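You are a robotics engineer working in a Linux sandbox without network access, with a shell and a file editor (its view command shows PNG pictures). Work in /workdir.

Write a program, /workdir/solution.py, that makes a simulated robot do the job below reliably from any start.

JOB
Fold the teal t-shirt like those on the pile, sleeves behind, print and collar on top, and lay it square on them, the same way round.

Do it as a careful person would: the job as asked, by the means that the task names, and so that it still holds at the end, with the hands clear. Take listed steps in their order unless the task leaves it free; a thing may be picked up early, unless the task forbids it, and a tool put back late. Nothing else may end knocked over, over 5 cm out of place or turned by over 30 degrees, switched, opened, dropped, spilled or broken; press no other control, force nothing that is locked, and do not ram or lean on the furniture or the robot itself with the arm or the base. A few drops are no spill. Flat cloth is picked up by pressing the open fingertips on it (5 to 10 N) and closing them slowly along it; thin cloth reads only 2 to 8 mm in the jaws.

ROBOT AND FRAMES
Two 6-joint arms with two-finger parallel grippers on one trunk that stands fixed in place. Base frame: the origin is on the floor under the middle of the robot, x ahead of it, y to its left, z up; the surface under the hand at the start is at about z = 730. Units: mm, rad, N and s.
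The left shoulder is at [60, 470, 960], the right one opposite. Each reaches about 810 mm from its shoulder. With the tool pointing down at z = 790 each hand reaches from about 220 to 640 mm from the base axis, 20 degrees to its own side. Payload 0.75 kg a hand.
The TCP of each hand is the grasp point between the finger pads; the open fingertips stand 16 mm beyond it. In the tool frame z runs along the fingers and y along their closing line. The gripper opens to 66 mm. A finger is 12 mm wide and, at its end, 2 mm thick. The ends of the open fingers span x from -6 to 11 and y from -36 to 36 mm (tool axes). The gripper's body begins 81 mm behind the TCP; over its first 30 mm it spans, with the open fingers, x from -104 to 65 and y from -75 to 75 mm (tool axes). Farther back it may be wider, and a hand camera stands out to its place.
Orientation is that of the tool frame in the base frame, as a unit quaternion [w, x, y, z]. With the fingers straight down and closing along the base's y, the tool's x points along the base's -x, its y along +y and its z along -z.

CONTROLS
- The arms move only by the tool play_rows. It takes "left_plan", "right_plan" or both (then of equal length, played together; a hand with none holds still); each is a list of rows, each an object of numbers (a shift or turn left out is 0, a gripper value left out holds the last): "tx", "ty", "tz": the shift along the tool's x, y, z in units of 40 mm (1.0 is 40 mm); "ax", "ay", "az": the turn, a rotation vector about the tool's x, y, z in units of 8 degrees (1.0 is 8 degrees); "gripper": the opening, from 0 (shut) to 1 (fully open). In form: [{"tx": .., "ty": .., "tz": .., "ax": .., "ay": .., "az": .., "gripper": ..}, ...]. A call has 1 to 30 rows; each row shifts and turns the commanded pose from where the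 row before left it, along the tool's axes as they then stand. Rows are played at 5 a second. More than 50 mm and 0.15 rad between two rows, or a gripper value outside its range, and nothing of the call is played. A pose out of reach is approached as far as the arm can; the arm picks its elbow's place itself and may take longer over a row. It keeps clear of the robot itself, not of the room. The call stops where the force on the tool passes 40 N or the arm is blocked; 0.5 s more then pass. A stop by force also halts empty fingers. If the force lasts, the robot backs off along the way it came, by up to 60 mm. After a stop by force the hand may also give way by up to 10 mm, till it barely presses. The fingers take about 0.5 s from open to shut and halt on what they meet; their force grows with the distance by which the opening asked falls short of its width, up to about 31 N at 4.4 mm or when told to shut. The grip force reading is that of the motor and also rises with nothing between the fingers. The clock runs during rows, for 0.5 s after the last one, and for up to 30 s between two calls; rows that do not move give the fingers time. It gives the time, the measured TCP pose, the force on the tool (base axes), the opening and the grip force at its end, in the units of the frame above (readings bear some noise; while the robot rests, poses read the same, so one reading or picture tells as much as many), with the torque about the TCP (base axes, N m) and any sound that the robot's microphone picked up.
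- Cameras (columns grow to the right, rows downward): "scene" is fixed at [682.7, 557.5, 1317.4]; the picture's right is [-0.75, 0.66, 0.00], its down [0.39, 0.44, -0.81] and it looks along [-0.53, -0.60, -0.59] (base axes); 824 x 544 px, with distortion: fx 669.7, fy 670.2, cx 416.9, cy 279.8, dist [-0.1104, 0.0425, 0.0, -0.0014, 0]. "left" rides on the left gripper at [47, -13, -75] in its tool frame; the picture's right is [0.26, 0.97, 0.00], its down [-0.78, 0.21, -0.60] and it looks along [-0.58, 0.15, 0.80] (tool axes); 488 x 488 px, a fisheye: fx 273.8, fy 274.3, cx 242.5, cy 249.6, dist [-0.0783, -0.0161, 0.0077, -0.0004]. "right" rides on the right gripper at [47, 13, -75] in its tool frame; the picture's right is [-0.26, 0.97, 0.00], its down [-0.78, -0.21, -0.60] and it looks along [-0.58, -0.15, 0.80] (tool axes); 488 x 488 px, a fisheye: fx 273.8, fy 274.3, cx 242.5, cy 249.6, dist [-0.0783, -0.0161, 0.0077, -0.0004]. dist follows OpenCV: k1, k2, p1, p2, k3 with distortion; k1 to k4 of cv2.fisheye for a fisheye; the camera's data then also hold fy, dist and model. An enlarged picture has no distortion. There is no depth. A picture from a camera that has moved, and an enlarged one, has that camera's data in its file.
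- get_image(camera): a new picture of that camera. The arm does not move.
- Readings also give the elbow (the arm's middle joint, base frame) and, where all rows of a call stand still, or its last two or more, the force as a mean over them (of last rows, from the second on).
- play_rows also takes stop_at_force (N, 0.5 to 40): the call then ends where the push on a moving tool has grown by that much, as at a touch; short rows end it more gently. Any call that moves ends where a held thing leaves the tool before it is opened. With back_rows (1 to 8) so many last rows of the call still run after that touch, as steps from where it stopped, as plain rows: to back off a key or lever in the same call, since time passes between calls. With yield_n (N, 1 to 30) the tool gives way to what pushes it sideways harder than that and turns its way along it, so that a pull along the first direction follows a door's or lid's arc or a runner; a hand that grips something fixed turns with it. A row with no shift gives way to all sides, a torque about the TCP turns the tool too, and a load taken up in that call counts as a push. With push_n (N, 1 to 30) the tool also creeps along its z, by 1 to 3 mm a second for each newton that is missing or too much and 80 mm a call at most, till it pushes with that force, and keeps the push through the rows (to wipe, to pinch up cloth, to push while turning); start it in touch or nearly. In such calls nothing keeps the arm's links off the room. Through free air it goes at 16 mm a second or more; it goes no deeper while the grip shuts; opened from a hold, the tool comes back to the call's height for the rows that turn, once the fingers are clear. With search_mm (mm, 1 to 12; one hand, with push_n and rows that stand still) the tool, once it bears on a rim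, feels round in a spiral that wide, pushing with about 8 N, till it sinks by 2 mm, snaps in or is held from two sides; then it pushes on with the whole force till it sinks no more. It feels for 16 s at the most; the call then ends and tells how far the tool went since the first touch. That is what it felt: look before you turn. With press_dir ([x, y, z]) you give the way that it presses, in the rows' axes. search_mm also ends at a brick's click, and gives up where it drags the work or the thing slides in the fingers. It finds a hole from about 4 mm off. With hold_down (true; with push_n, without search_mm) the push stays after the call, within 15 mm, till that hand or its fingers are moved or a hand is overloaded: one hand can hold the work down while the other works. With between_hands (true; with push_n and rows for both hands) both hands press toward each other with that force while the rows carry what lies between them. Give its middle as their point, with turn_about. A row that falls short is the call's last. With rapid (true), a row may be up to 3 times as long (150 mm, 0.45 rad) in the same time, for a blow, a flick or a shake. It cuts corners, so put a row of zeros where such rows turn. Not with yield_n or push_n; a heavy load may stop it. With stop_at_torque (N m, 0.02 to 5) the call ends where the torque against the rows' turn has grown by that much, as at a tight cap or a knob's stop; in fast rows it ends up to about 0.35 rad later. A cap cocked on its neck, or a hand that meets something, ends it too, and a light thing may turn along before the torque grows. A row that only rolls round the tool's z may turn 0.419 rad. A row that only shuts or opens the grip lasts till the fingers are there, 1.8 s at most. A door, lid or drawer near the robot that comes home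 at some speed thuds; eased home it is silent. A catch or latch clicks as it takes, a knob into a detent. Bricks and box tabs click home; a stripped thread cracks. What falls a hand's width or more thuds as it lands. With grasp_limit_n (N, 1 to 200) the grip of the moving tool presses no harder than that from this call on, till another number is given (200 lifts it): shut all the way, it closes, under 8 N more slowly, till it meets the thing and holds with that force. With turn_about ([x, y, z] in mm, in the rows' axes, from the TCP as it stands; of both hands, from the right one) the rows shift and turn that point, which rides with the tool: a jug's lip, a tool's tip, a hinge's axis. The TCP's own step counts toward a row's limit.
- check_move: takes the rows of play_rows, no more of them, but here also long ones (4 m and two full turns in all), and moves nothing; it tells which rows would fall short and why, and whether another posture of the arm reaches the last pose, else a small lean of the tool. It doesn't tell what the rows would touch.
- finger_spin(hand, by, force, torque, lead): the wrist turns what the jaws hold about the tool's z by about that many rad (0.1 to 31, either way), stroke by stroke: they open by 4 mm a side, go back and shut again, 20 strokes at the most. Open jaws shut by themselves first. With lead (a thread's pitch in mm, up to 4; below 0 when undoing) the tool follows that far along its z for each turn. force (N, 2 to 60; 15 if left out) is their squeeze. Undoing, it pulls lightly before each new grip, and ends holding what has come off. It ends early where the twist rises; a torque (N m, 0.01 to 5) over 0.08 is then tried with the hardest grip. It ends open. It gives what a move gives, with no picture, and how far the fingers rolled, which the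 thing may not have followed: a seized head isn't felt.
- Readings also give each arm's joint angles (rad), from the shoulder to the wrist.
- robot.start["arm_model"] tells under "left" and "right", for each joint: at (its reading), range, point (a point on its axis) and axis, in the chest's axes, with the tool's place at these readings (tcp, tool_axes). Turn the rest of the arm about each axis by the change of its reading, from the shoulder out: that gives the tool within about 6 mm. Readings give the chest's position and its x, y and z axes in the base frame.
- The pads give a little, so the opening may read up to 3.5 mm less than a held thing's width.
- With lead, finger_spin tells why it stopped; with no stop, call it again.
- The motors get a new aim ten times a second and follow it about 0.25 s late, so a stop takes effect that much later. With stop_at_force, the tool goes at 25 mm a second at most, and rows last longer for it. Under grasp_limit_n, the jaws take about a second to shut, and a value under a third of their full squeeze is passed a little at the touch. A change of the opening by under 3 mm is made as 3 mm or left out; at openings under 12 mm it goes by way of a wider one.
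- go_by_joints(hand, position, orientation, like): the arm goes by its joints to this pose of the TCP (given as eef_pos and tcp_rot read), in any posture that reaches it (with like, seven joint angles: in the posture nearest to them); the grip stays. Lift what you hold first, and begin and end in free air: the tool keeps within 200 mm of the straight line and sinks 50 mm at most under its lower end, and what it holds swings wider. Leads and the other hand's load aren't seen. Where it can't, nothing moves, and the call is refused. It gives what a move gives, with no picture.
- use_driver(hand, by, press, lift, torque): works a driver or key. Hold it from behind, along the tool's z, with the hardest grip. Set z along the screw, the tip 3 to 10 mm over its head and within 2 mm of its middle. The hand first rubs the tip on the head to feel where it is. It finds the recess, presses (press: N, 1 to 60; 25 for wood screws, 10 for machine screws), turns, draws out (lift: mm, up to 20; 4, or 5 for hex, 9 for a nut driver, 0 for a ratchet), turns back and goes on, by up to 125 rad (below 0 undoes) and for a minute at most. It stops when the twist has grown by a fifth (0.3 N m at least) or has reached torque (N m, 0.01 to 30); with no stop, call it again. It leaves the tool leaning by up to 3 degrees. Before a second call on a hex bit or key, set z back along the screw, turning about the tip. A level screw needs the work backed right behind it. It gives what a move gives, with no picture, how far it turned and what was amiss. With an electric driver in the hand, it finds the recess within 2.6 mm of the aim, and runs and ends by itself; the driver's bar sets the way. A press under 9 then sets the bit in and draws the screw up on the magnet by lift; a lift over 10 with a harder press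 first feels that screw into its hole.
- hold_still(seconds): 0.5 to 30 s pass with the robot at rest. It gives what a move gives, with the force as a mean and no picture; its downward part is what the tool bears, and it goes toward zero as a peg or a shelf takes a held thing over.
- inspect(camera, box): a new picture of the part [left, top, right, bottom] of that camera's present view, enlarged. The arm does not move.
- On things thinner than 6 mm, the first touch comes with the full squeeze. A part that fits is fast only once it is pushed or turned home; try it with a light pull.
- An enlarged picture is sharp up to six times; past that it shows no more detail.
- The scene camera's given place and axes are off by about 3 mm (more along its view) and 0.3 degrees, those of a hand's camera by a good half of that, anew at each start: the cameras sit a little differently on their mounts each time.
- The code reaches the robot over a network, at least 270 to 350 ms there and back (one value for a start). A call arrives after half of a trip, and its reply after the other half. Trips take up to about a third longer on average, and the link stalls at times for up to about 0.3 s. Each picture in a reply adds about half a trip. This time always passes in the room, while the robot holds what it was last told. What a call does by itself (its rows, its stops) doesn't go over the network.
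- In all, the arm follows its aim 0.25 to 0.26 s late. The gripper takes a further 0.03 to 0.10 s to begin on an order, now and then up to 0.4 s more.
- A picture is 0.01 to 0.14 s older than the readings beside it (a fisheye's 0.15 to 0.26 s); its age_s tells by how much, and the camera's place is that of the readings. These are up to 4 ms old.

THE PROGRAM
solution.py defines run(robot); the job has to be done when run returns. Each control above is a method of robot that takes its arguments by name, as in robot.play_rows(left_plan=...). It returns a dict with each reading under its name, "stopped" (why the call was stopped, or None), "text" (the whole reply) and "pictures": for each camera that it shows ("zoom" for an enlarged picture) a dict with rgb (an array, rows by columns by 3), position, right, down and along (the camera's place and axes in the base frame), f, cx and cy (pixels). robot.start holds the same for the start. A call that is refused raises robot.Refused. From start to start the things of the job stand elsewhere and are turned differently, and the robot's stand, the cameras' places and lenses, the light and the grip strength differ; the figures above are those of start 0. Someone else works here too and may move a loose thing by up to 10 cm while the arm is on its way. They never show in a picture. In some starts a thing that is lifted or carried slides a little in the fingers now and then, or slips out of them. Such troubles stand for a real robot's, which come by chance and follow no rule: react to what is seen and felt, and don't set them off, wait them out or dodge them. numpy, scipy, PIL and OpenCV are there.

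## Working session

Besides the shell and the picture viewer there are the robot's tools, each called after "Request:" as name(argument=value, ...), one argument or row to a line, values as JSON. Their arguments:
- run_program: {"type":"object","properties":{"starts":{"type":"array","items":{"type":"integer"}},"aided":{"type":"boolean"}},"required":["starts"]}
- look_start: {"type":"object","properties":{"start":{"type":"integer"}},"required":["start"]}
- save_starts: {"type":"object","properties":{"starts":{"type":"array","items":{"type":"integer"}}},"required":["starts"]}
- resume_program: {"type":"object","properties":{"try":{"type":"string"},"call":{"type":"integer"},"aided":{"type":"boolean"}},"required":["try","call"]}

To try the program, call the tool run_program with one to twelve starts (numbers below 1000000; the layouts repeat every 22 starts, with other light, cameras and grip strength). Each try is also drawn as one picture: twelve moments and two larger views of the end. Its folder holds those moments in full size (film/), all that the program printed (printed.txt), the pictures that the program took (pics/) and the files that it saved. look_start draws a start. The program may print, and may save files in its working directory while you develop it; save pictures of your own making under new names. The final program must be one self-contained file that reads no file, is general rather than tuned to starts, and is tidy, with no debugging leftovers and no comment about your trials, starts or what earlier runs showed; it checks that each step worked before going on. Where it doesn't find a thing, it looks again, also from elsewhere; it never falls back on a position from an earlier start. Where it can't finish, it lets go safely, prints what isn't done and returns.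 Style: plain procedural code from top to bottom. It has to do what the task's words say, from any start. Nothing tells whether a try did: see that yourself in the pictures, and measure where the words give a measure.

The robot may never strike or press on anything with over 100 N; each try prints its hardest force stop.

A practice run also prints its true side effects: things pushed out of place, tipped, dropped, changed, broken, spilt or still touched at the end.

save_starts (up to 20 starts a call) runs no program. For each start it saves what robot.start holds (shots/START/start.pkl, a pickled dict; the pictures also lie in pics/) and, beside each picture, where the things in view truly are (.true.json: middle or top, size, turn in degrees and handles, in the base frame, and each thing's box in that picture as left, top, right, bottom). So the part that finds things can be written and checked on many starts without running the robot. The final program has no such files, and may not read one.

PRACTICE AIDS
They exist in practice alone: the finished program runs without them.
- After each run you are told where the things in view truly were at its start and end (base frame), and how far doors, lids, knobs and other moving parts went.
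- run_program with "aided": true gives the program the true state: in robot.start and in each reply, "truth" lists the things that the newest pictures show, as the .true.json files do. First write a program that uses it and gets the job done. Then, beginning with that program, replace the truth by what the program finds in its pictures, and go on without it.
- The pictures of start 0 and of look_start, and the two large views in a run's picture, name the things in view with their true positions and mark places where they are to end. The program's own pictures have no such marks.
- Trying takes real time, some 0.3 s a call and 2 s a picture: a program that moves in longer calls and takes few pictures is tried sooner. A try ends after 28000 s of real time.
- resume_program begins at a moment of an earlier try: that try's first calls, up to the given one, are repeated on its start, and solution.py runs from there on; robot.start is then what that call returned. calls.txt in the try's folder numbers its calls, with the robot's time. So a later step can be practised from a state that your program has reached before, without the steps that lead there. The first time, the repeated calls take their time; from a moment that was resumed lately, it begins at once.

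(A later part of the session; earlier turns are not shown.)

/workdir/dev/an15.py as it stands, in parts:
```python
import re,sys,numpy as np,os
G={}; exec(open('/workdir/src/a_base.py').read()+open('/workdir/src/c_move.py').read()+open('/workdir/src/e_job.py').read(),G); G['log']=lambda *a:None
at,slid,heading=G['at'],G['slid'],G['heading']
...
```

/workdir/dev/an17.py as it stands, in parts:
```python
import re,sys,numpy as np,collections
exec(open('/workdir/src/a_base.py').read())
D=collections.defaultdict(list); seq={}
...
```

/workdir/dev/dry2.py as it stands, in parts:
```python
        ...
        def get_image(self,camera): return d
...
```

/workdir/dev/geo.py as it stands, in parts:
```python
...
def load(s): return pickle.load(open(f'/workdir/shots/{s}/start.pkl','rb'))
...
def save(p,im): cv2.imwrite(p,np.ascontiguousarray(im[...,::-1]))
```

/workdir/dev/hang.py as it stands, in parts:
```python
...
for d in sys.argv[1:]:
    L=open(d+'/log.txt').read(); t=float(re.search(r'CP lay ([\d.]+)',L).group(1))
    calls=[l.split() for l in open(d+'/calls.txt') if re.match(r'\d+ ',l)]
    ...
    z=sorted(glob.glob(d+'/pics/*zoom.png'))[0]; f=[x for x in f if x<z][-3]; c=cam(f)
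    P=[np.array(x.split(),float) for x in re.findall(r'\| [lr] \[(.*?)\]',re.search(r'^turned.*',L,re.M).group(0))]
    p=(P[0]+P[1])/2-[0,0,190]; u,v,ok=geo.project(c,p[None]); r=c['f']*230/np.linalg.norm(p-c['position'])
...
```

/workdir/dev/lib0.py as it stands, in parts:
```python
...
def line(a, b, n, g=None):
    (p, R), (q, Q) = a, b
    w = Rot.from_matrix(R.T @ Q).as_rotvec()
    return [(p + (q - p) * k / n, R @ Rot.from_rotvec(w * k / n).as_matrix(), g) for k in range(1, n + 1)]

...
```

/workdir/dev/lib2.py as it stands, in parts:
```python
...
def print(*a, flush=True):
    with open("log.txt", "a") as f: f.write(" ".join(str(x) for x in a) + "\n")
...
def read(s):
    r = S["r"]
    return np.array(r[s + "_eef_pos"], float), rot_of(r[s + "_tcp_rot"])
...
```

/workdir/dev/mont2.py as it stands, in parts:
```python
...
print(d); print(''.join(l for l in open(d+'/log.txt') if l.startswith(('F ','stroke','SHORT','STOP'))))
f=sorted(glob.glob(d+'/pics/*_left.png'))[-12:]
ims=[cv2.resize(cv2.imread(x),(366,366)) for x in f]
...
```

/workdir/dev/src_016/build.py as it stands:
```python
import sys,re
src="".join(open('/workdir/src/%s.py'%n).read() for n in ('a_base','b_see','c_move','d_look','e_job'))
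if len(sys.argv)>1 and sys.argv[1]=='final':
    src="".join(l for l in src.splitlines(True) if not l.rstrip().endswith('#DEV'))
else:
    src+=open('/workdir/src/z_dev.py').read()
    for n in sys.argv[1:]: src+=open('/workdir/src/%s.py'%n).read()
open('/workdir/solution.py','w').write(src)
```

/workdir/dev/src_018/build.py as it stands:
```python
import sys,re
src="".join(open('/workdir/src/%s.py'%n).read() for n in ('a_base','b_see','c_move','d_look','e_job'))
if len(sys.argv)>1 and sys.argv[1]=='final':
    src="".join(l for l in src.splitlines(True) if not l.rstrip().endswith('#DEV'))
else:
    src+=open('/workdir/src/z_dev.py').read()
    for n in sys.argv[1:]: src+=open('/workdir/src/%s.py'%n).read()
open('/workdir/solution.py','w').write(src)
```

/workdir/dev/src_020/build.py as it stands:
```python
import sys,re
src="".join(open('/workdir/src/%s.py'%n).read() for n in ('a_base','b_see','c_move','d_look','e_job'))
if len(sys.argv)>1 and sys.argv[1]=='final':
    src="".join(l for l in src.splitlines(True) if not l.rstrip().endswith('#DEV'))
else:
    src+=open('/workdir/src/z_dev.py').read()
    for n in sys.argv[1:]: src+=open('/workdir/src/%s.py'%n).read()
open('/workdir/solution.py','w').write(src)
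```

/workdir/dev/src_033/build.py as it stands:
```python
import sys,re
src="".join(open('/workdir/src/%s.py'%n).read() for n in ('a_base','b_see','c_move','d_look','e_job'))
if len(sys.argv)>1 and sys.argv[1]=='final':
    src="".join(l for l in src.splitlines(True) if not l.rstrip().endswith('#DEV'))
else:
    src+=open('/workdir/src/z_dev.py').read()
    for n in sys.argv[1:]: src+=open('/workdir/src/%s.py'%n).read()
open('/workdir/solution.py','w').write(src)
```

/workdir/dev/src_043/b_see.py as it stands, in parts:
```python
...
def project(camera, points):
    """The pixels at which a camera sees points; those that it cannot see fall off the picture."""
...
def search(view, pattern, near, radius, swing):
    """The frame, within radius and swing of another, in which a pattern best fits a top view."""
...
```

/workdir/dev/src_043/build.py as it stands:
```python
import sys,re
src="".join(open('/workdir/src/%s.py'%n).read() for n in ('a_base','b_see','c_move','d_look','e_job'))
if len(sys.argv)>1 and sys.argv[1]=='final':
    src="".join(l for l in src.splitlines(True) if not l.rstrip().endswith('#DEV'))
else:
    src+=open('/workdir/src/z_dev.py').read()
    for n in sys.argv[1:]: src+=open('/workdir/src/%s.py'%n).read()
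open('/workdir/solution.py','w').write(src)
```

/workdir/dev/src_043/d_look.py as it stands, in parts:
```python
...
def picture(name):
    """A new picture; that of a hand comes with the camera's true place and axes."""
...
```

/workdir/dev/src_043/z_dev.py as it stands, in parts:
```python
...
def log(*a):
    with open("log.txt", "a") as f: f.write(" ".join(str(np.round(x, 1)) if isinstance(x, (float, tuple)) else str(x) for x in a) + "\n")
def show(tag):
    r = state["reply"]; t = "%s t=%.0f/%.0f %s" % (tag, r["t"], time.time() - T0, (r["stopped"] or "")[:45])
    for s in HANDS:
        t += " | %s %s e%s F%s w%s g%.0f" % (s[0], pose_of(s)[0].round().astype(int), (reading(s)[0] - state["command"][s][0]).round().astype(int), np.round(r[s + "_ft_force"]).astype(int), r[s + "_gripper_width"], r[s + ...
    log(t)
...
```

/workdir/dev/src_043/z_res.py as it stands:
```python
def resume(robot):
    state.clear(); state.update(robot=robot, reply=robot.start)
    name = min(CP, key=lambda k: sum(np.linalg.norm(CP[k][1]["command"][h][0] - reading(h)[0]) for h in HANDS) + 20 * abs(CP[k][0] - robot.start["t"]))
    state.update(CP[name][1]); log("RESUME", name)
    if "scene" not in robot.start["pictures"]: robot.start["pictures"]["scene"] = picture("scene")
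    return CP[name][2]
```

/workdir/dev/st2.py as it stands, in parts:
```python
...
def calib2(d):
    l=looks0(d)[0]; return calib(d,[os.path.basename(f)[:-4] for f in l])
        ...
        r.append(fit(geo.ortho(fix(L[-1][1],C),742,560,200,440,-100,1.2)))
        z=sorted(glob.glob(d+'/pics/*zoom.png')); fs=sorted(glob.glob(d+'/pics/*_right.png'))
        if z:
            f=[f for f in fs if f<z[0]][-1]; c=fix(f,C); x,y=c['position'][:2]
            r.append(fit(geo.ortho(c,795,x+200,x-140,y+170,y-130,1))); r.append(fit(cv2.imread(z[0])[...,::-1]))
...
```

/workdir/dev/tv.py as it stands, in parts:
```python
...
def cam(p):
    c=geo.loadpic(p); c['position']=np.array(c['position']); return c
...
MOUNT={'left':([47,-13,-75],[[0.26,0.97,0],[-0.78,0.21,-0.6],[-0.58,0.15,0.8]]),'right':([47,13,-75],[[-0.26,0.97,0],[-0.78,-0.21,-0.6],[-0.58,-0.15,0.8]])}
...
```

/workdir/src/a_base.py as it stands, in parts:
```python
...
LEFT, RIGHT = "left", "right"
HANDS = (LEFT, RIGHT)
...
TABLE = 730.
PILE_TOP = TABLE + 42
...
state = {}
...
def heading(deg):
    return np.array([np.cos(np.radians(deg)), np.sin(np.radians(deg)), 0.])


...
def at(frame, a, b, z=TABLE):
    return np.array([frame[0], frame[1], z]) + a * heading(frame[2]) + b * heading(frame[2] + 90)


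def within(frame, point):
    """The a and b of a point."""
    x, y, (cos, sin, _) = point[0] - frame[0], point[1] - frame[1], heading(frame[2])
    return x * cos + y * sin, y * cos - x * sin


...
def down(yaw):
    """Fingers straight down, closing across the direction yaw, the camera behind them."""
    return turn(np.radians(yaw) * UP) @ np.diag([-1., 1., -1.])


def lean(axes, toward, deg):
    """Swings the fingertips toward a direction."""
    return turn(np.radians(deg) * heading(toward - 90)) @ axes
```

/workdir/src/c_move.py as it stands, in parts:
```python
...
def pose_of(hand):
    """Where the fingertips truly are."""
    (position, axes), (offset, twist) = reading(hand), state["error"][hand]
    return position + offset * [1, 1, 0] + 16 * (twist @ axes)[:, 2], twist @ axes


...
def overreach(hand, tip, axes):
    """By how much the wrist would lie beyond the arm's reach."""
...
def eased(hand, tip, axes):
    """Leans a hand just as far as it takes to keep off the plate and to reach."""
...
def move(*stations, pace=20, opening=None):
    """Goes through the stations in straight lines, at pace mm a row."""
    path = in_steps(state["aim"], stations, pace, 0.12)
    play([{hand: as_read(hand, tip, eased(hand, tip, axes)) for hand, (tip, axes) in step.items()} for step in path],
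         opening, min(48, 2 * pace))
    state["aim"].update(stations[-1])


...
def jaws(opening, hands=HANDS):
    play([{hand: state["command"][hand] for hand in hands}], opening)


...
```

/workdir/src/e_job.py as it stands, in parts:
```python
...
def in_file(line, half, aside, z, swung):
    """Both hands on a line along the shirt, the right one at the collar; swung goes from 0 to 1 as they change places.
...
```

View /workdir/pics/m.png

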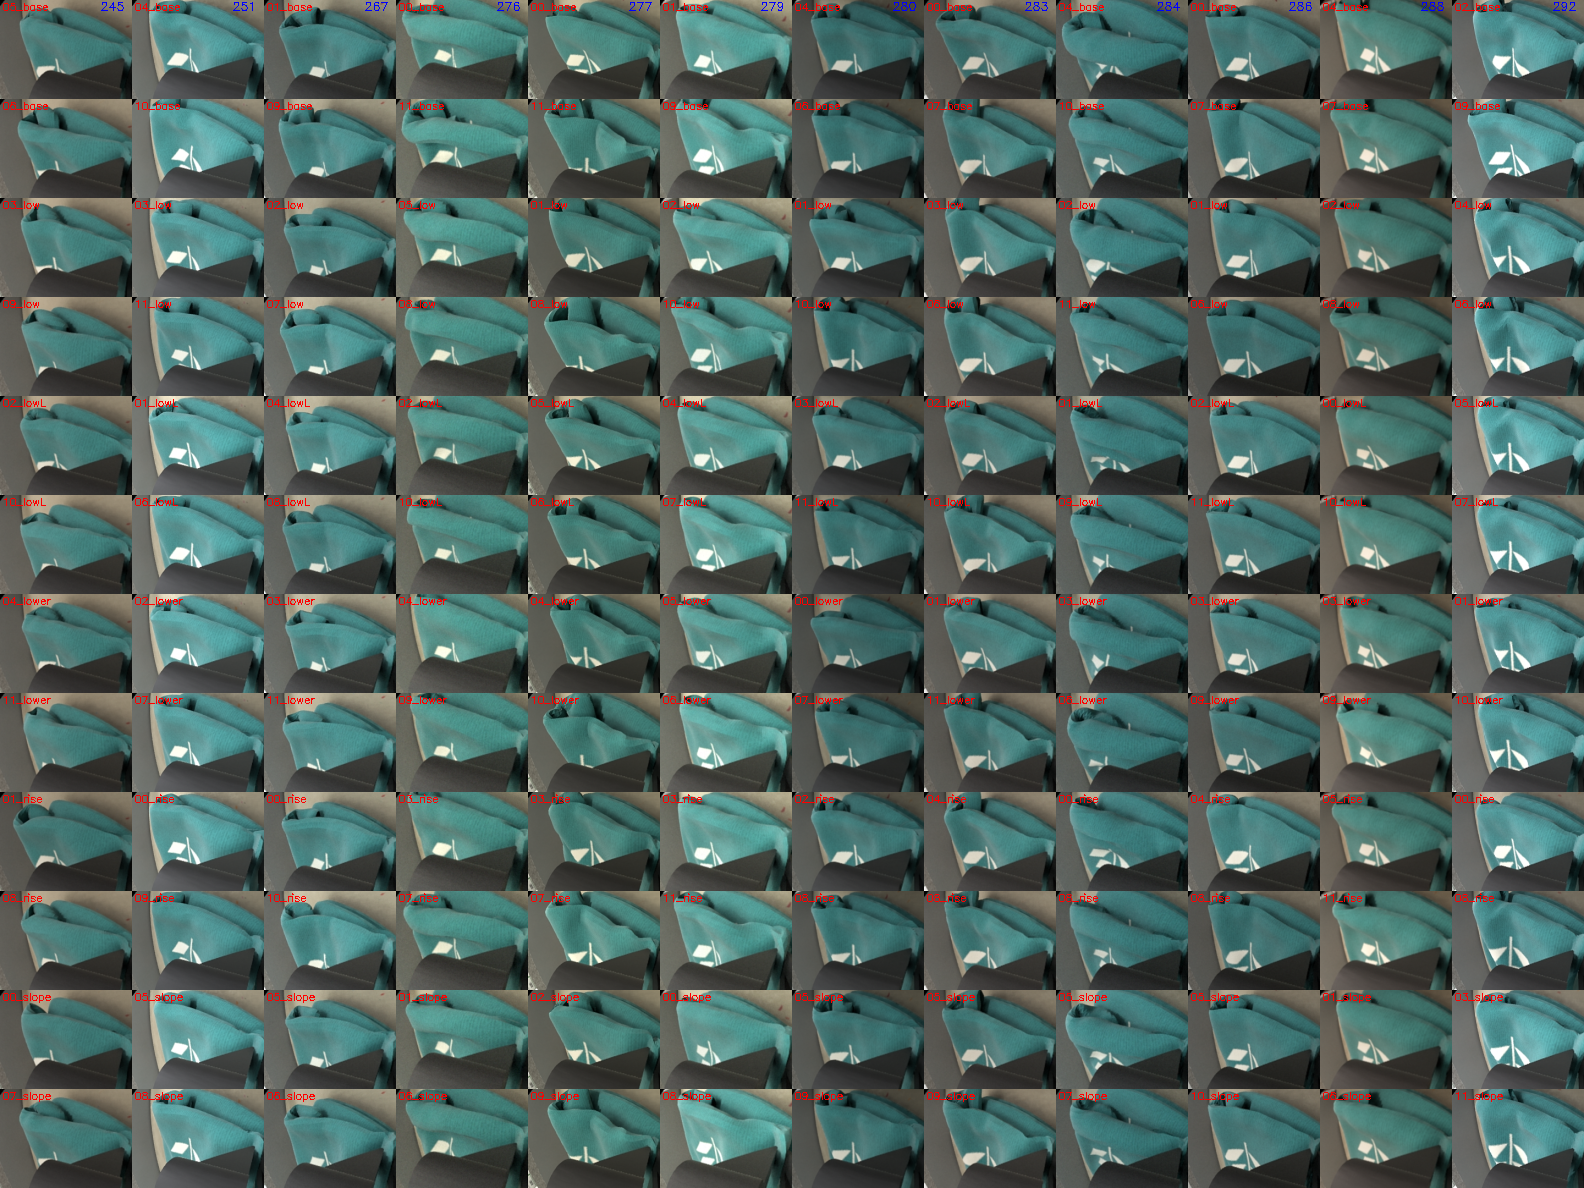

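```bash
cd /workdir/dev; cat > dv.py <<'E'
# top view of the doubled shirt in its own frame with the pinch places, and the left camera at the first lay
from st2 import *
import re
def corrected(f,C,s):
    c=cam(f); R,D=C[s]; M=np.array(MOUNT[s][1]); A=np.array([c['right'],c['down'],c['along']])
    p=c['position']-(A.T@np.linalg.inv(M.T))@MOUNT[s][0]; c['position']=p+D+R@(c['position']-p)
    for k in ('right','down','along'): c[k]=R@c[k]
    return c
ims=[]
for d in sys.argv[1:]:
    L=open(d+'/log.txt').read().splitlines(); k=[k for k,l in enumerate(L) if l.startswith('turned')][0]; s=max(i for i in range(k) if L[i].startswith('shut'))
    G=np.array(re.search(r'\[(.*?)\]',[l for l in L[:s] if l.startswith('front')][-1]).group(1).split(),float)
    P=[np.array(x.split(),float) for x in re.findall(r'\| [lr] \[(.*?)\]',L[s])]
    R=sorted(glob.glob(d+'/pics/*_right.png')); Lf=sorted(glob.glob(d+'/pics/*_left.png'))
    f=[x.replace('%03d_left'%int(x[-12:-9]),'%03d_right'%(int(x[-12:-9])+1)) for x in Lf]; f=[x for x in f if x in R][-1]
    c=corrected(f,calib2(d),'right')
    a,b=np.meshgrid(np.arange(130,-160,-1.),np.arange(240,-20,-1.),indexing='ij')
    X=np.r_[G[:2],742]+a[...,None]*heading(G[2])+b[...,None]*heading(G[2]+90)
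    u,v,ok=geo.project(c,X); im=cv2.remap(c['rgb'],np.float32(u),np.float32(v),cv2.INTER_CUBIC).copy()
    im=np.uint8(np.clip(im*1.3,0,255))
    for p in P:
        q=p[:2]-G[:2]; A,B=q@heading(G[2])[:2],q@heading(G[2]+90)[:2]
        cv2.line(im,(int(240-B-27),int(130-A)),(int(240-B+27),int(130-A)),(255,0,0),1)
    cv2.putText(im,d.split('/')[-1].replace('start',''),(3,14),0,0.5,(255,0,0),2); ims.append(im)
while len(ims)%6: ims.append(ims[0]*0)
geo.save('/workdir/pics/m.png',np.vstack([np.hstack(ims[i:i+6]) for i in range(0,len(ims),6)]))
E
r=../runs; python3 dv.py $r/049_*276 $r/049_*284 $r/046_*276 $r/046_*284 $r/046_*283 $r/046_*267 $r/046_*280 $r/044_*245 $r/049_*283 $r/049_*267 $r/049_*280 $r/049_*245 $r/049_*251 $r/049_*292 $r/049_*286 $r/049_*279 $r/046_*281 $r/046_*278
```

```text
(no output)
```

View /workdir/pics/m.png

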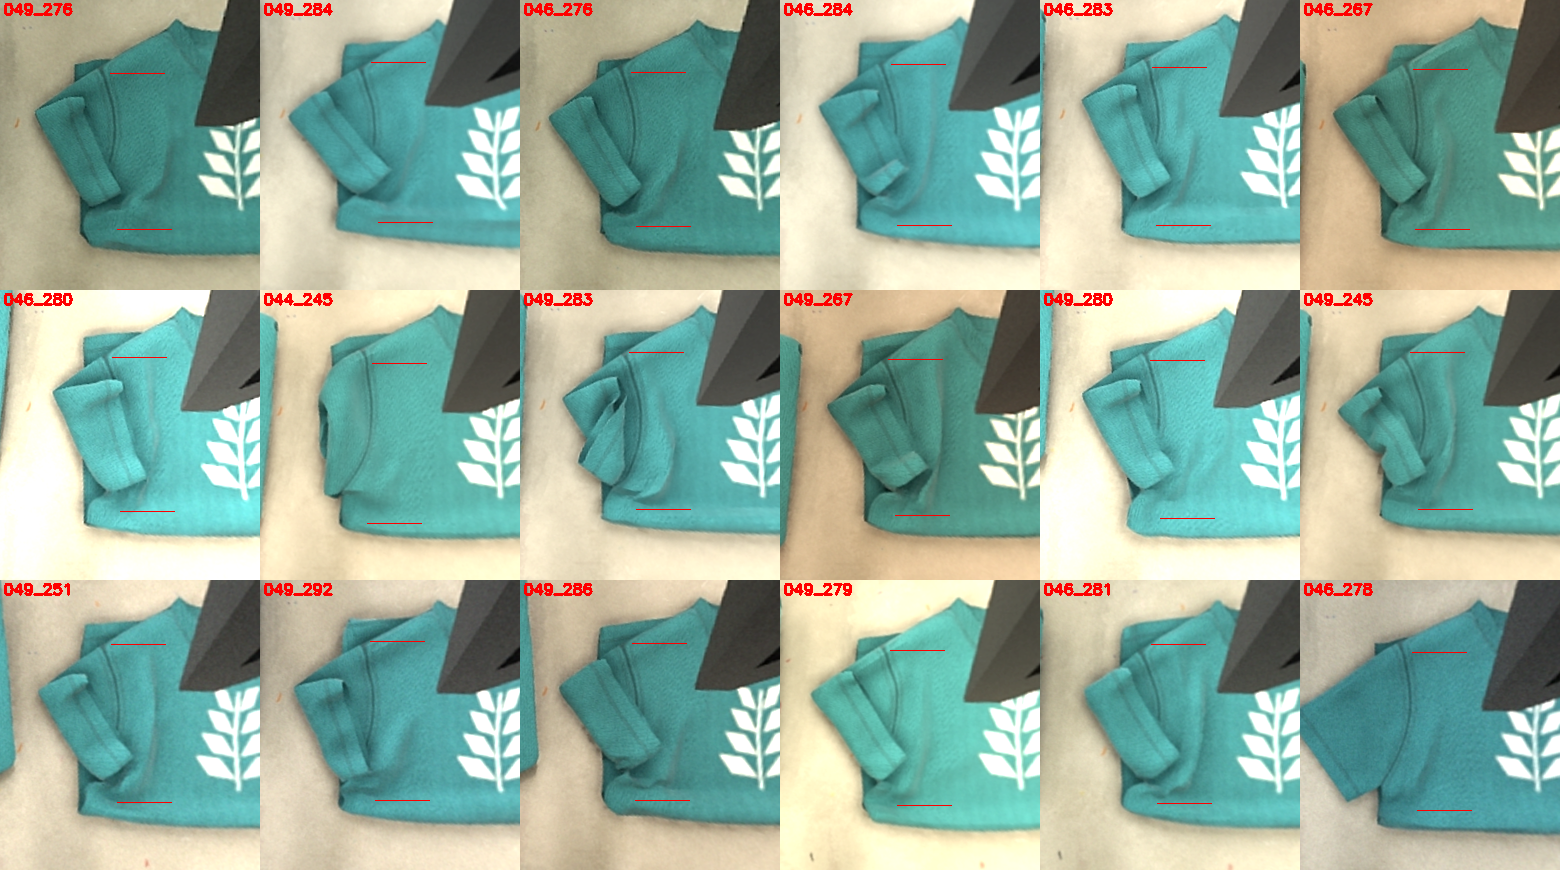

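```bash
cd /workdir/dev; cat > tw.py <<'E'
import sys,re,pickle,numpy as np,glob
G={}; exec(open('/workdir/src/a_base.py').read()+open('/workdir/src/c_move.py').read()+open('/workdir/src/e_job.py').read(),G); G['log']=lambda *a:None
globals().update({k:v for k,v in G.items() if not k.startswith('__')})
arr=lambda s:np.array(s.replace(',',' ').split(),float)
def angles(st):
    e=st[RIGHT][0]-st[LEFT][0]; e/=np.linalg.norm(e); o=[]
    for h in HANDS:
        A=eased(h,*st[h]); x,y,z=e@A; o+=[np.degrees(np.arcsin(z/np.hypot(x,z))),np.degrees(np.arcsin(y))*np.sign(-x), np.degrees(np.arccos(-A[2,2]))]
    return np.array(o)
f=lambda v:' '.join('%4.0f'%x for x in v)
print('inplane(+ = tips toward collar) twist lean, L then R: pickup | turned | drag end | laid ; errors')
for d in sys.argv[1:]:
    t,keep,(end,half)=pickle.load(open((glob.glob(d+'/cp_lay.pkl')+glob.glob(d+'/cp_multi.pkl'))[0],'rb')); state.update(keep)
    L=open(d+'/log.txt').read().splitlines(); k=[k for k,l in enumerate(L) if l.startswith('turned')][0]
    S=arr(re.search(r'\[(.*?)\]',[l for l in L[:k] if l.startswith('front')][-1]).group(1)); start=np.array([*at(S,-23,98)[:2],S[2]])
    print(d[-12:].replace('start',''),' | '.join(f(angles(s)) for s in (in_file(start,80,0,TABLE+7,0),in_file(end,half,60,PILE_TOP+375,1),in_file(end,half,-107,PILE_TOP+210,1))),';',f(np.hstack([np.degrees(Rotation.from_matrix(state['error'][h][1]).as_rotvec()) for h in HANDS])))
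E
r=../runs; python3 tw.py $r/049_*276 $r/049_*284  $r/046_*283 $r/046_*267 $r/046_*280 $r/044_*245 $r/049_*251 $r/049_*292 $r/049_*286 $r/049_*279 $r/046_*281 $r/046_*278 $r/049_*277 $r/049_*288; grep -h "^V" $r/049_*{276,284,251,292,286,279}/log.txt | grep base | cut -c1-140; python3 - <<'E'
import cv2,glob,numpy as np
fs=[sorted(glob.glob('/workdir/runs/049_*%s/lay_*base.png'%s))[1] for s in ('276','284','251','286')]
cv2.imwrite('/workdir/pics/m.png',np.hstack([cv2.resize(cv2.imread(f)[30:330,20:320],(390,390)) for f in fs]))
E
```

```text
inplane(+ = tips toward collar) twist lean, L then R: pickup | turned | drag end | laid ; errors
049_276   -2    0    3  -30   -0   30 |   17    1   42   16   -2   24 |   22    7   63    0   -0    0 ;   -2    2    0   -2   -1    1
049_284   -5    0    7  -30   -0   30 |   17    1   41   14   -2   21 |   22    6   61    0    0    0 ;   -2    0    0    0   -0    1
046_283   -4    0    5  -30   -0   30 |   16    0   39   17   -3   26 |   22    6   58    0   -0    0 ;    2   -2   -1    1    3    1
046_267   -2    0    2  -31   -0   31 |   17    1   41   22   -5   34 |   23    7   59    0   -0    0 ;    3   -1   -0    4    0    2
046_280   -5    0    7  -30   -0   30 |   16   -0   38   11   -1   19 |   21    4   53    0    0    0 ;   -0   -2    2    1    1    3
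044_245   -2    0    2  -31   -0   31 |   16   -0   38   18   -4   31 |   20    4   50    0   -0    0 ;    3   -1   -1    4    0    2
049_251   -4    0    5  -30    0   30 |   16    0   39   17   -3   25 |   21    5   60    0   -0    0 ;   -2   -0    3    0   -2   -1
049_292   -2    0    3  -30    0   30 |   16    0   38   13   -2   21 |   21    4   55    0   -0    0 ;    2   -0   -2    0    0    2
049_286   -4    0    6  -30    0   30 |   16   -0   38   17   -2   24 |   21    5   59    0    0  nan ;    1   -3   -1   -4   -1    5
049_279   -3    0    4  -30   -0   30 |   17    1   41   15   -2   24 |   22    6   59    0   -0    0 ;   -1    0    1    1    0   -1
046_281   -1    0    1  -30    0   30 |   16    0   39   18   -3   28 |   22    6   56    0   -0    0 ;   -0    3    0   -0   -0   -2
046_278    0   -0    0  -30   -0   30 |   17    1   41    9   -1   17 |   23    7   58    0    0    0 ;    0    2   -2   -1   -1    3
049_277   -5    0    7  -30   -0   30 |   16    0   39   13   -2   21 |   22    6   57    0   -0    0 ;    3   -5   -5   -0   -0    2
049_288   -5    0    7  -30   -0   30 |   16   -0   38    9   -1   17 |   21    4   53    0    0    0 ;   -2   -0    3   -0    1    2
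V base [-114, 88, 119, 52, -102, -79, 89, -90, 51, -7, 14, 50, 105, 8, -98, 77, 17, 60, 67, 29, 6, 1, -1]
V base [-105, 84, 107, 73, -98, -86, 92, -88, 25, -12, 8, 44, 108, 12, -92, 74, 19, 62, 71, 21, 5, 4, -2]
V base [-110, 80, 118, 57, -90, -91, 95, -95, 20, 0, 13, 40, 108, 6, -97, 82, 11, 74, 74, 27, 1, -2, -1]
V base [-106, 82, 104, 81, -103, -76, 121, -66, 38, 14, 27, 65, 117, 6, -94, 85, 12, 82, 77, 28, 1, -2, -1]
V base [-114, 88, 117, 57, -113, -86, 92, -93, 58, -14, 16, 51, 104, 7, -91, 83, 12, 73, 70, 27, 4, -2, 0]
V base [-108, 88, 123, 53, -115, -91, 86, -102, 54, -31, 16, 36, 106, 4, -87, 84, 14, 77, 68, 31, 4, -2, 0]
V base [-120, 75, 96, 84, -113, -96, 87, -94, 52, -10, 9, 47, 100, 7, -87, 74, 17, 69, 69, 28, -1, 3, -1]
V base [-117, 74, 93, 92, -109, -92, 79, -92, 51, -16, 6, 47, 96, 7, -85, 74, 18, 64, 74, 27, -1, 3, -1]
V base [-121, 78, 116, 58, -111, -94, 93, -93, 49, 2, 15, 40, 101, 6, -89, 80, 15, 65, 69, 29, 3, 2, 0]
V base [-114, 79, 120, 54, -117, -98, 89, -96, 46, -23, 5, 41, 102, 4, -86, 82, 16, 67, 68, 31, 3, 3, 0]
V base [-124, 81, 115, 61, -105, -99, 99, -89, 58, -2, 26, 46, 103, 12, -98, 79, 14, 56, 74, 30, 7, -3, -1]
V base [-110, 77, 114, 57, -108, -112, 101, -94, 55, -19, 9, 40, 104, 7, -92, 73, 17, 54, 69, 26, 6, -2, -2]/workdir/dev/tw.py:8: RuntimeWarning: invalid value encountered in arccos
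  A=eased(h,*st[h]); x,y,z=e@A; o+=[np.degrees(np.arcsin(z/np.hypot(x,z))),np.degrees(np.arcsin(y))*np.sign(-x), np.degrees(np.arccos(-A[2,2]))]
```

View /workdir/pics/m.png

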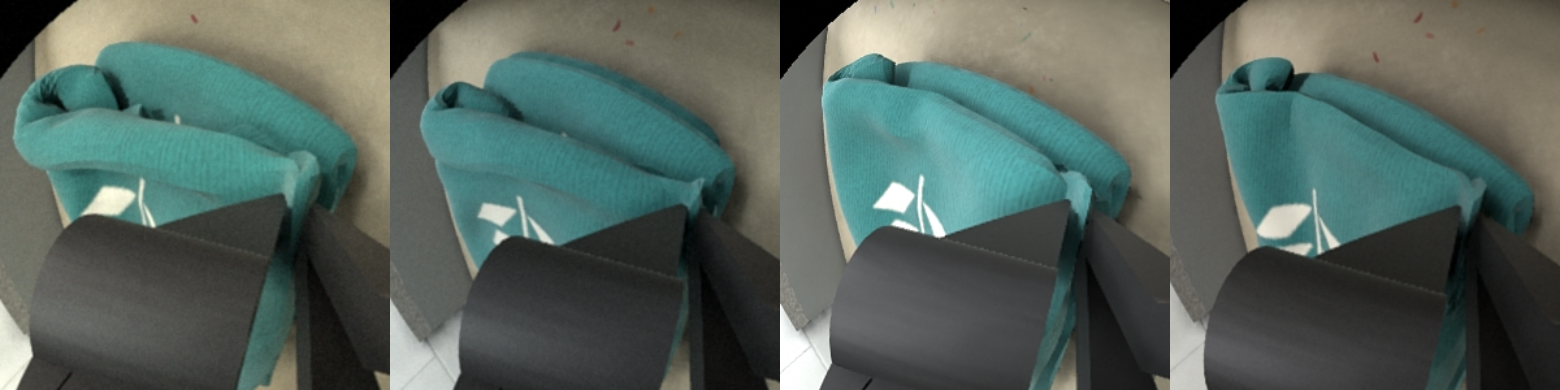

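```bash
cd /workdir/src; cat > z_rot.py <<'E'

def filed(line, half, aside, z, right, left, sideways):
    yaw = line[2]
    return {RIGHT: (at(line, half, aside, z), lean(down(yaw - 180), yaw - 180, right)),
            LEFT: (at(line, -half, aside, z), lean(lean(down(yaw), yaw, left), yaw - 90, sideways))}
RISE = [(150, 317, 317), (110, 220, 226), (70, 186, 198), (-80, 182, 194), (-116, 204, 210), (-116, 184, 186), (-103, 165, 167), (26, 64, 62), (73, 30, 22)]
OLD = np.array([0, 16, 35.])
def way_of(end, half, way, leans):
    return [{hand: filed(end, half, b, PILE_TOP + h, *(OLD + (leans - OLD) * min(k / 2, 1)))[hand] for hand, h in zip(HANDS, (hl, hr))} for k, (b, hl, hr) in enumerate(way)]
TRIALS = [("new", RISE, (15, 0, 45), 0), ("old", RISE, OLD, 0), ("out", RISE, (20, -10, 48), 0), ("slack", RISE, OLD, -6), ("newslack", RISE, (15, 0, 45), -4)]
E
cat > z_rot2.py <<'E'
def shape(tag, k):
    rep = state["robot"].get_image(camera="scene"); S = state["pile"]
    t = [a for a in rep.get("truth", []) if a["name"] == "teal t-shirt"]
    s = sorted([(a["centre"][2], np.r_[a["centre"][:2], a["yaw"] + 90]) for a in rep.get("truth", []) if a["name"].startswith("folded")], key=lambda v: -v[0])
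    if s and s[0][0] > 755: S = s[0][1]
    cv2.imwrite("lay_%02d_%s.png" % (k, tag), picture("left")["rgb"][..., ::-1])
    if t:
        t = t[0]; ab = np.array([within(S, q) for q in t["corners"]])
        log("V", tag, np.hstack([*[ab[np.argmax(ab @ np.array(w))] for w in ((-1, 1), (1, 1), (-1, -1), (1, -1))], *[within(S, p) for p in t["own_corners"][1:3]], within(S, t["neck"]),
            *[np.r_[within(S, pose_of(h)[0]), pose_of(h)[0][2] - PILE_TOP] for h in HANDS], S - state["pile"]]).round().astype(int).tolist())
def run(robot):
    end, half = resume(robot); state.pop("trail", None)
    for k, (name, way, leans, more) in enumerate(TRIALS):
        move(*way_of(end, half + more, way, np.array(leans)), pace=16); show(name); shape(name, k)
        if k + 1 < len(TRIALS): move(*[in_file(end, half, b, PILE_TOP + h, 1) for b, h in ((50, 130), (30, 300), (60, 375))], pace=28); jaws(0)
E
cd ../dev; cat > clr.py <<'E'
exec(open('tw.py').read().split("print('inplane")[0]); exec(open('/workdir/src/z_rot.py').read(),G); globals().update({k:v for k,v in G.items() if not k.startswith('__')})
from scipy.spatial import cKDTree
def box(x,y,z): return np.stack(np.meshgrid(*[np.linspace(a,b,int(abs(b-a)/6)+2) for a,b in (x,y,z)]),-1).reshape(-1,3)
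B=np.vstack([box((-30,30),(-75,75),(-121,-91)),box((-104,0),(-28,28),(-150,-110)),box((0,65),(-25,25),(-106,-86)),box((-35,35),(-35,35),(-230,-121)),box((-15,15),(-30,30),(-91,-40))])
def gap(st):
    P=[st[h][0]+B@eased(h,*st[h]).T for h in HANDS]; return cKDTree(P[0]).query(P[1])[0].min()
for d in sys.argv[1:]:
    t,keep,(end,half)=pickle.load(open((glob.glob(d+'/cp_lay.pkl')+glob.glob(d+'/cp_multi.pkl'))[0],'rb')); state.update(keep)
    for name,way,leans,more in TRIALS[:3]:
        W=way_of(end,half+more,way,np.array(leans)); print(d[-3:],name,'gap',f([gap(s) for s in W]),'| Lin',f([angles(s)[0] for s in W][::2]),'| Llean',f([angles(s)[2] for s in W][::2]),'| Rin',f([angles(s)[3] for s in W][::2]),'| over',f([max(overreach(h,s[h][0],eased(h,*s[h])) for s in W) for h in HANDS]))
E
python3 clr.py ../runs/049_*{276,284,267} 2>&1 | grep -v Warn; python3 mkres.py multi ../runs/049_*; cd ../src; python3 build.py z_cp z_res z_rot z_rot2
```

```text
276 new gap   24   33   39   58   72   69   62   41   37 | Lin   16   -3    5    4    2 | Llean   38   45   71   63   45 | Rin   17  -13  -17  -16  -12 | over   -1   -1
276 old gap   24   37   23   52   74   72   63   24   24 | Lin   16   12   22   21   18 | Llean   38   38   66   58   38 | Rin   17   -4   -2   -1    3 | over   -1   -1
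276 out gap   24   29   28   54   75   71   60   34   33 | Lin   16  -13   -4   -5   -8 | Llean   38   49   85   73   49 | Rin   17  -16  -22  -21  -16 | over   -0   -1
284 new gap   25   41   47   59   70   68   63   42   38 | Lin   16   -3    4    3    2 | Llean   38   45   67   60   45 | Rin   15  -16  -17  -16  -12 | over   -0   -1
284 old gap   25   34   24   49   75   72   60   24   24 | Lin   16   13   21   20   18 | Llean   38   38   64   56   38 | Rin   15   -4   -2   -1    3 | over   -1   -2
284 out gap   25   37   32   52   69   65   58   38   39 | Lin   16  -13   -6   -6   -8 | Llean   38   49   77   68   49 | Rin   15  -19  -22  -21  -17 | over   -0   -0
267 new gap   29   31   34   58   71   68   62   45   36 | Lin   16   -3    6    4    2 | Llean   38   45   66   58   45 | Rin   23   -5  -17  -16   -5 | over   -0   -0
267 old gap   29   20   34   37   61   59   47   24   28 | Lin   16   12   21   20   18 | Llean   38   38   57   50   38 | Rin   23    4   -2   -1    5 | over   -0   -1
267 out gap   29   29   38   56   76   73   62   26   22 | Lin   16  -13   -2   -3   -8 | Llean   38   49   80   70   49 | Rin   23   -8  -22  -21   -7 | over   -0   -1
049_start245 call 124 208.8
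049_start251 call 111 199.4
049_start267 call 114 213.2
049_start276 call 112 198.6
049_start277 call 112 192.2
049_start279 call 114 202.9
049_start280 call 113 205.3
049_start283 call 116 204.0
049_start284 call 112 191.2
049_start286 call 125 224.7
049_start288 call 111 192.2
049_start292 call 115 191.6
```

```bash
cd /workdir/src; ls; cat z_rot.py z_rot2.py; cat z_res.py | head -80
```

```text
a_base.py
b_see.py
build.py
c_move.py
d_look.py
e_job.py
setvar.sh
z_cp.py
z_dev.py
z_film.py
z_grip.py
z_lay.py
z_lay2.py
z_multi.py
z_res.py
z_ret.py
z_rot.py
z_rot2.py
z_tuck.py
z_v.py
z_var.py

def filed(line, half, aside, z, right, left, sideways):
    yaw = line[2]
    return {RIGHT: (at(line, half, aside, z), lean(down(yaw - 180), yaw - 180, right)),
            LEFT: (at(line, -half, aside, z), lean(lean(down(yaw), yaw, left), yaw - 90, sideways))}
RISE = [(150, 317, 317), (110, 220, 226), (70, 186, 198), (-80, 182, 194), (-116, 204, 210), (-116, 184, 186), (-103, 165, 167), (26, 64, 62), (73, 30, 22)]
OLD = np.array([0, 16, 35.])
def way_of(end, half, way, leans):
    return [{hand: filed(end, half, b, PILE_TOP + h, *(OLD + (leans - OLD) * min(k / 2, 1)))[hand] for hand, h in zip(HANDS, (hl, hr))} for k, (b, hl, hr) in enumerate(way)]
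TRIALS = [("new", RISE, (15, 0, 45), 0), ("old", RISE, OLD, 0), ("out", RISE, (20, -10, 48), 0), ("slack", RISE, OLD, -6), ("newslack", RISE, (15, 0, 45), -4)]
def shape(tag, k):
    rep = state["robot"].get_image(camera="scene"); S = state["pile"]
    t = [a for a in rep.get("truth", []) if a["name"] == "teal t-shirt"]
    s = sorted([(a["centre"][2], np.r_[a["centre"][:2], a["yaw"] + 90]) for a in rep.get("truth", []) if a["name"].startswith("folded")], key=lambda v: -v[0])
    if s and s[0][0] > 755: S = s[0][1]
    cv2.imwrite("lay_%02d_%s.png" % (k, tag), picture("left")["rgb"][..., ::-1])
    if t:
        t = t[0]; ab = np.array([within(S, q) for q in t["corners"]])
        log("V", tag, np.hstack([*[ab[np.argmax(ab @ np.array(w))] for w in ((-1, 1), (1, 1), (-1, -1), (1, -1))], *[within(S, p) for p in t["own_corners"][1:3]], within(S, t["neck"]),
            *[np.r_[within(S, pose_of(h)[0]), pose_of(h)[0][2] - PILE_TOP] for h in HANDS], S - state["pile"]]).round().astype(int).tolist())
def run(robot):
    end, half = resume(robot); state.pop("trail", None)
    for k, (name, way, leans, more) in enumerate(TRIALS):
        move(*way_of(end, half + more, way, np.array(leans)), pace=16); show(name); shape(name, k)
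        if k + 1 < len(TRIALS): move(*[in_file(end, half, b, PILE_TOP + h, 1) for b, h in ((50, 130), (30, 300), (60, 375))], pace=28); jaws(0)

def resume(robot):
    state.clear(); state.update(robot=robot, reply=robot.start)
    name = min(CP, key=lambda k: sum(np.linalg.norm(CP[k][1]["command"][h][0] - reading(h)[0]) for h in HANDS) + 20 * abs(CP[k][0] - robot.start["t"]))
    state.update(CP[name][1]); log("RESUME", name)
    if "scene" not in robot.start["pictures"]: robot.start["pictures"]["scene"] = picture("scene")
    return CP[name][2]
```

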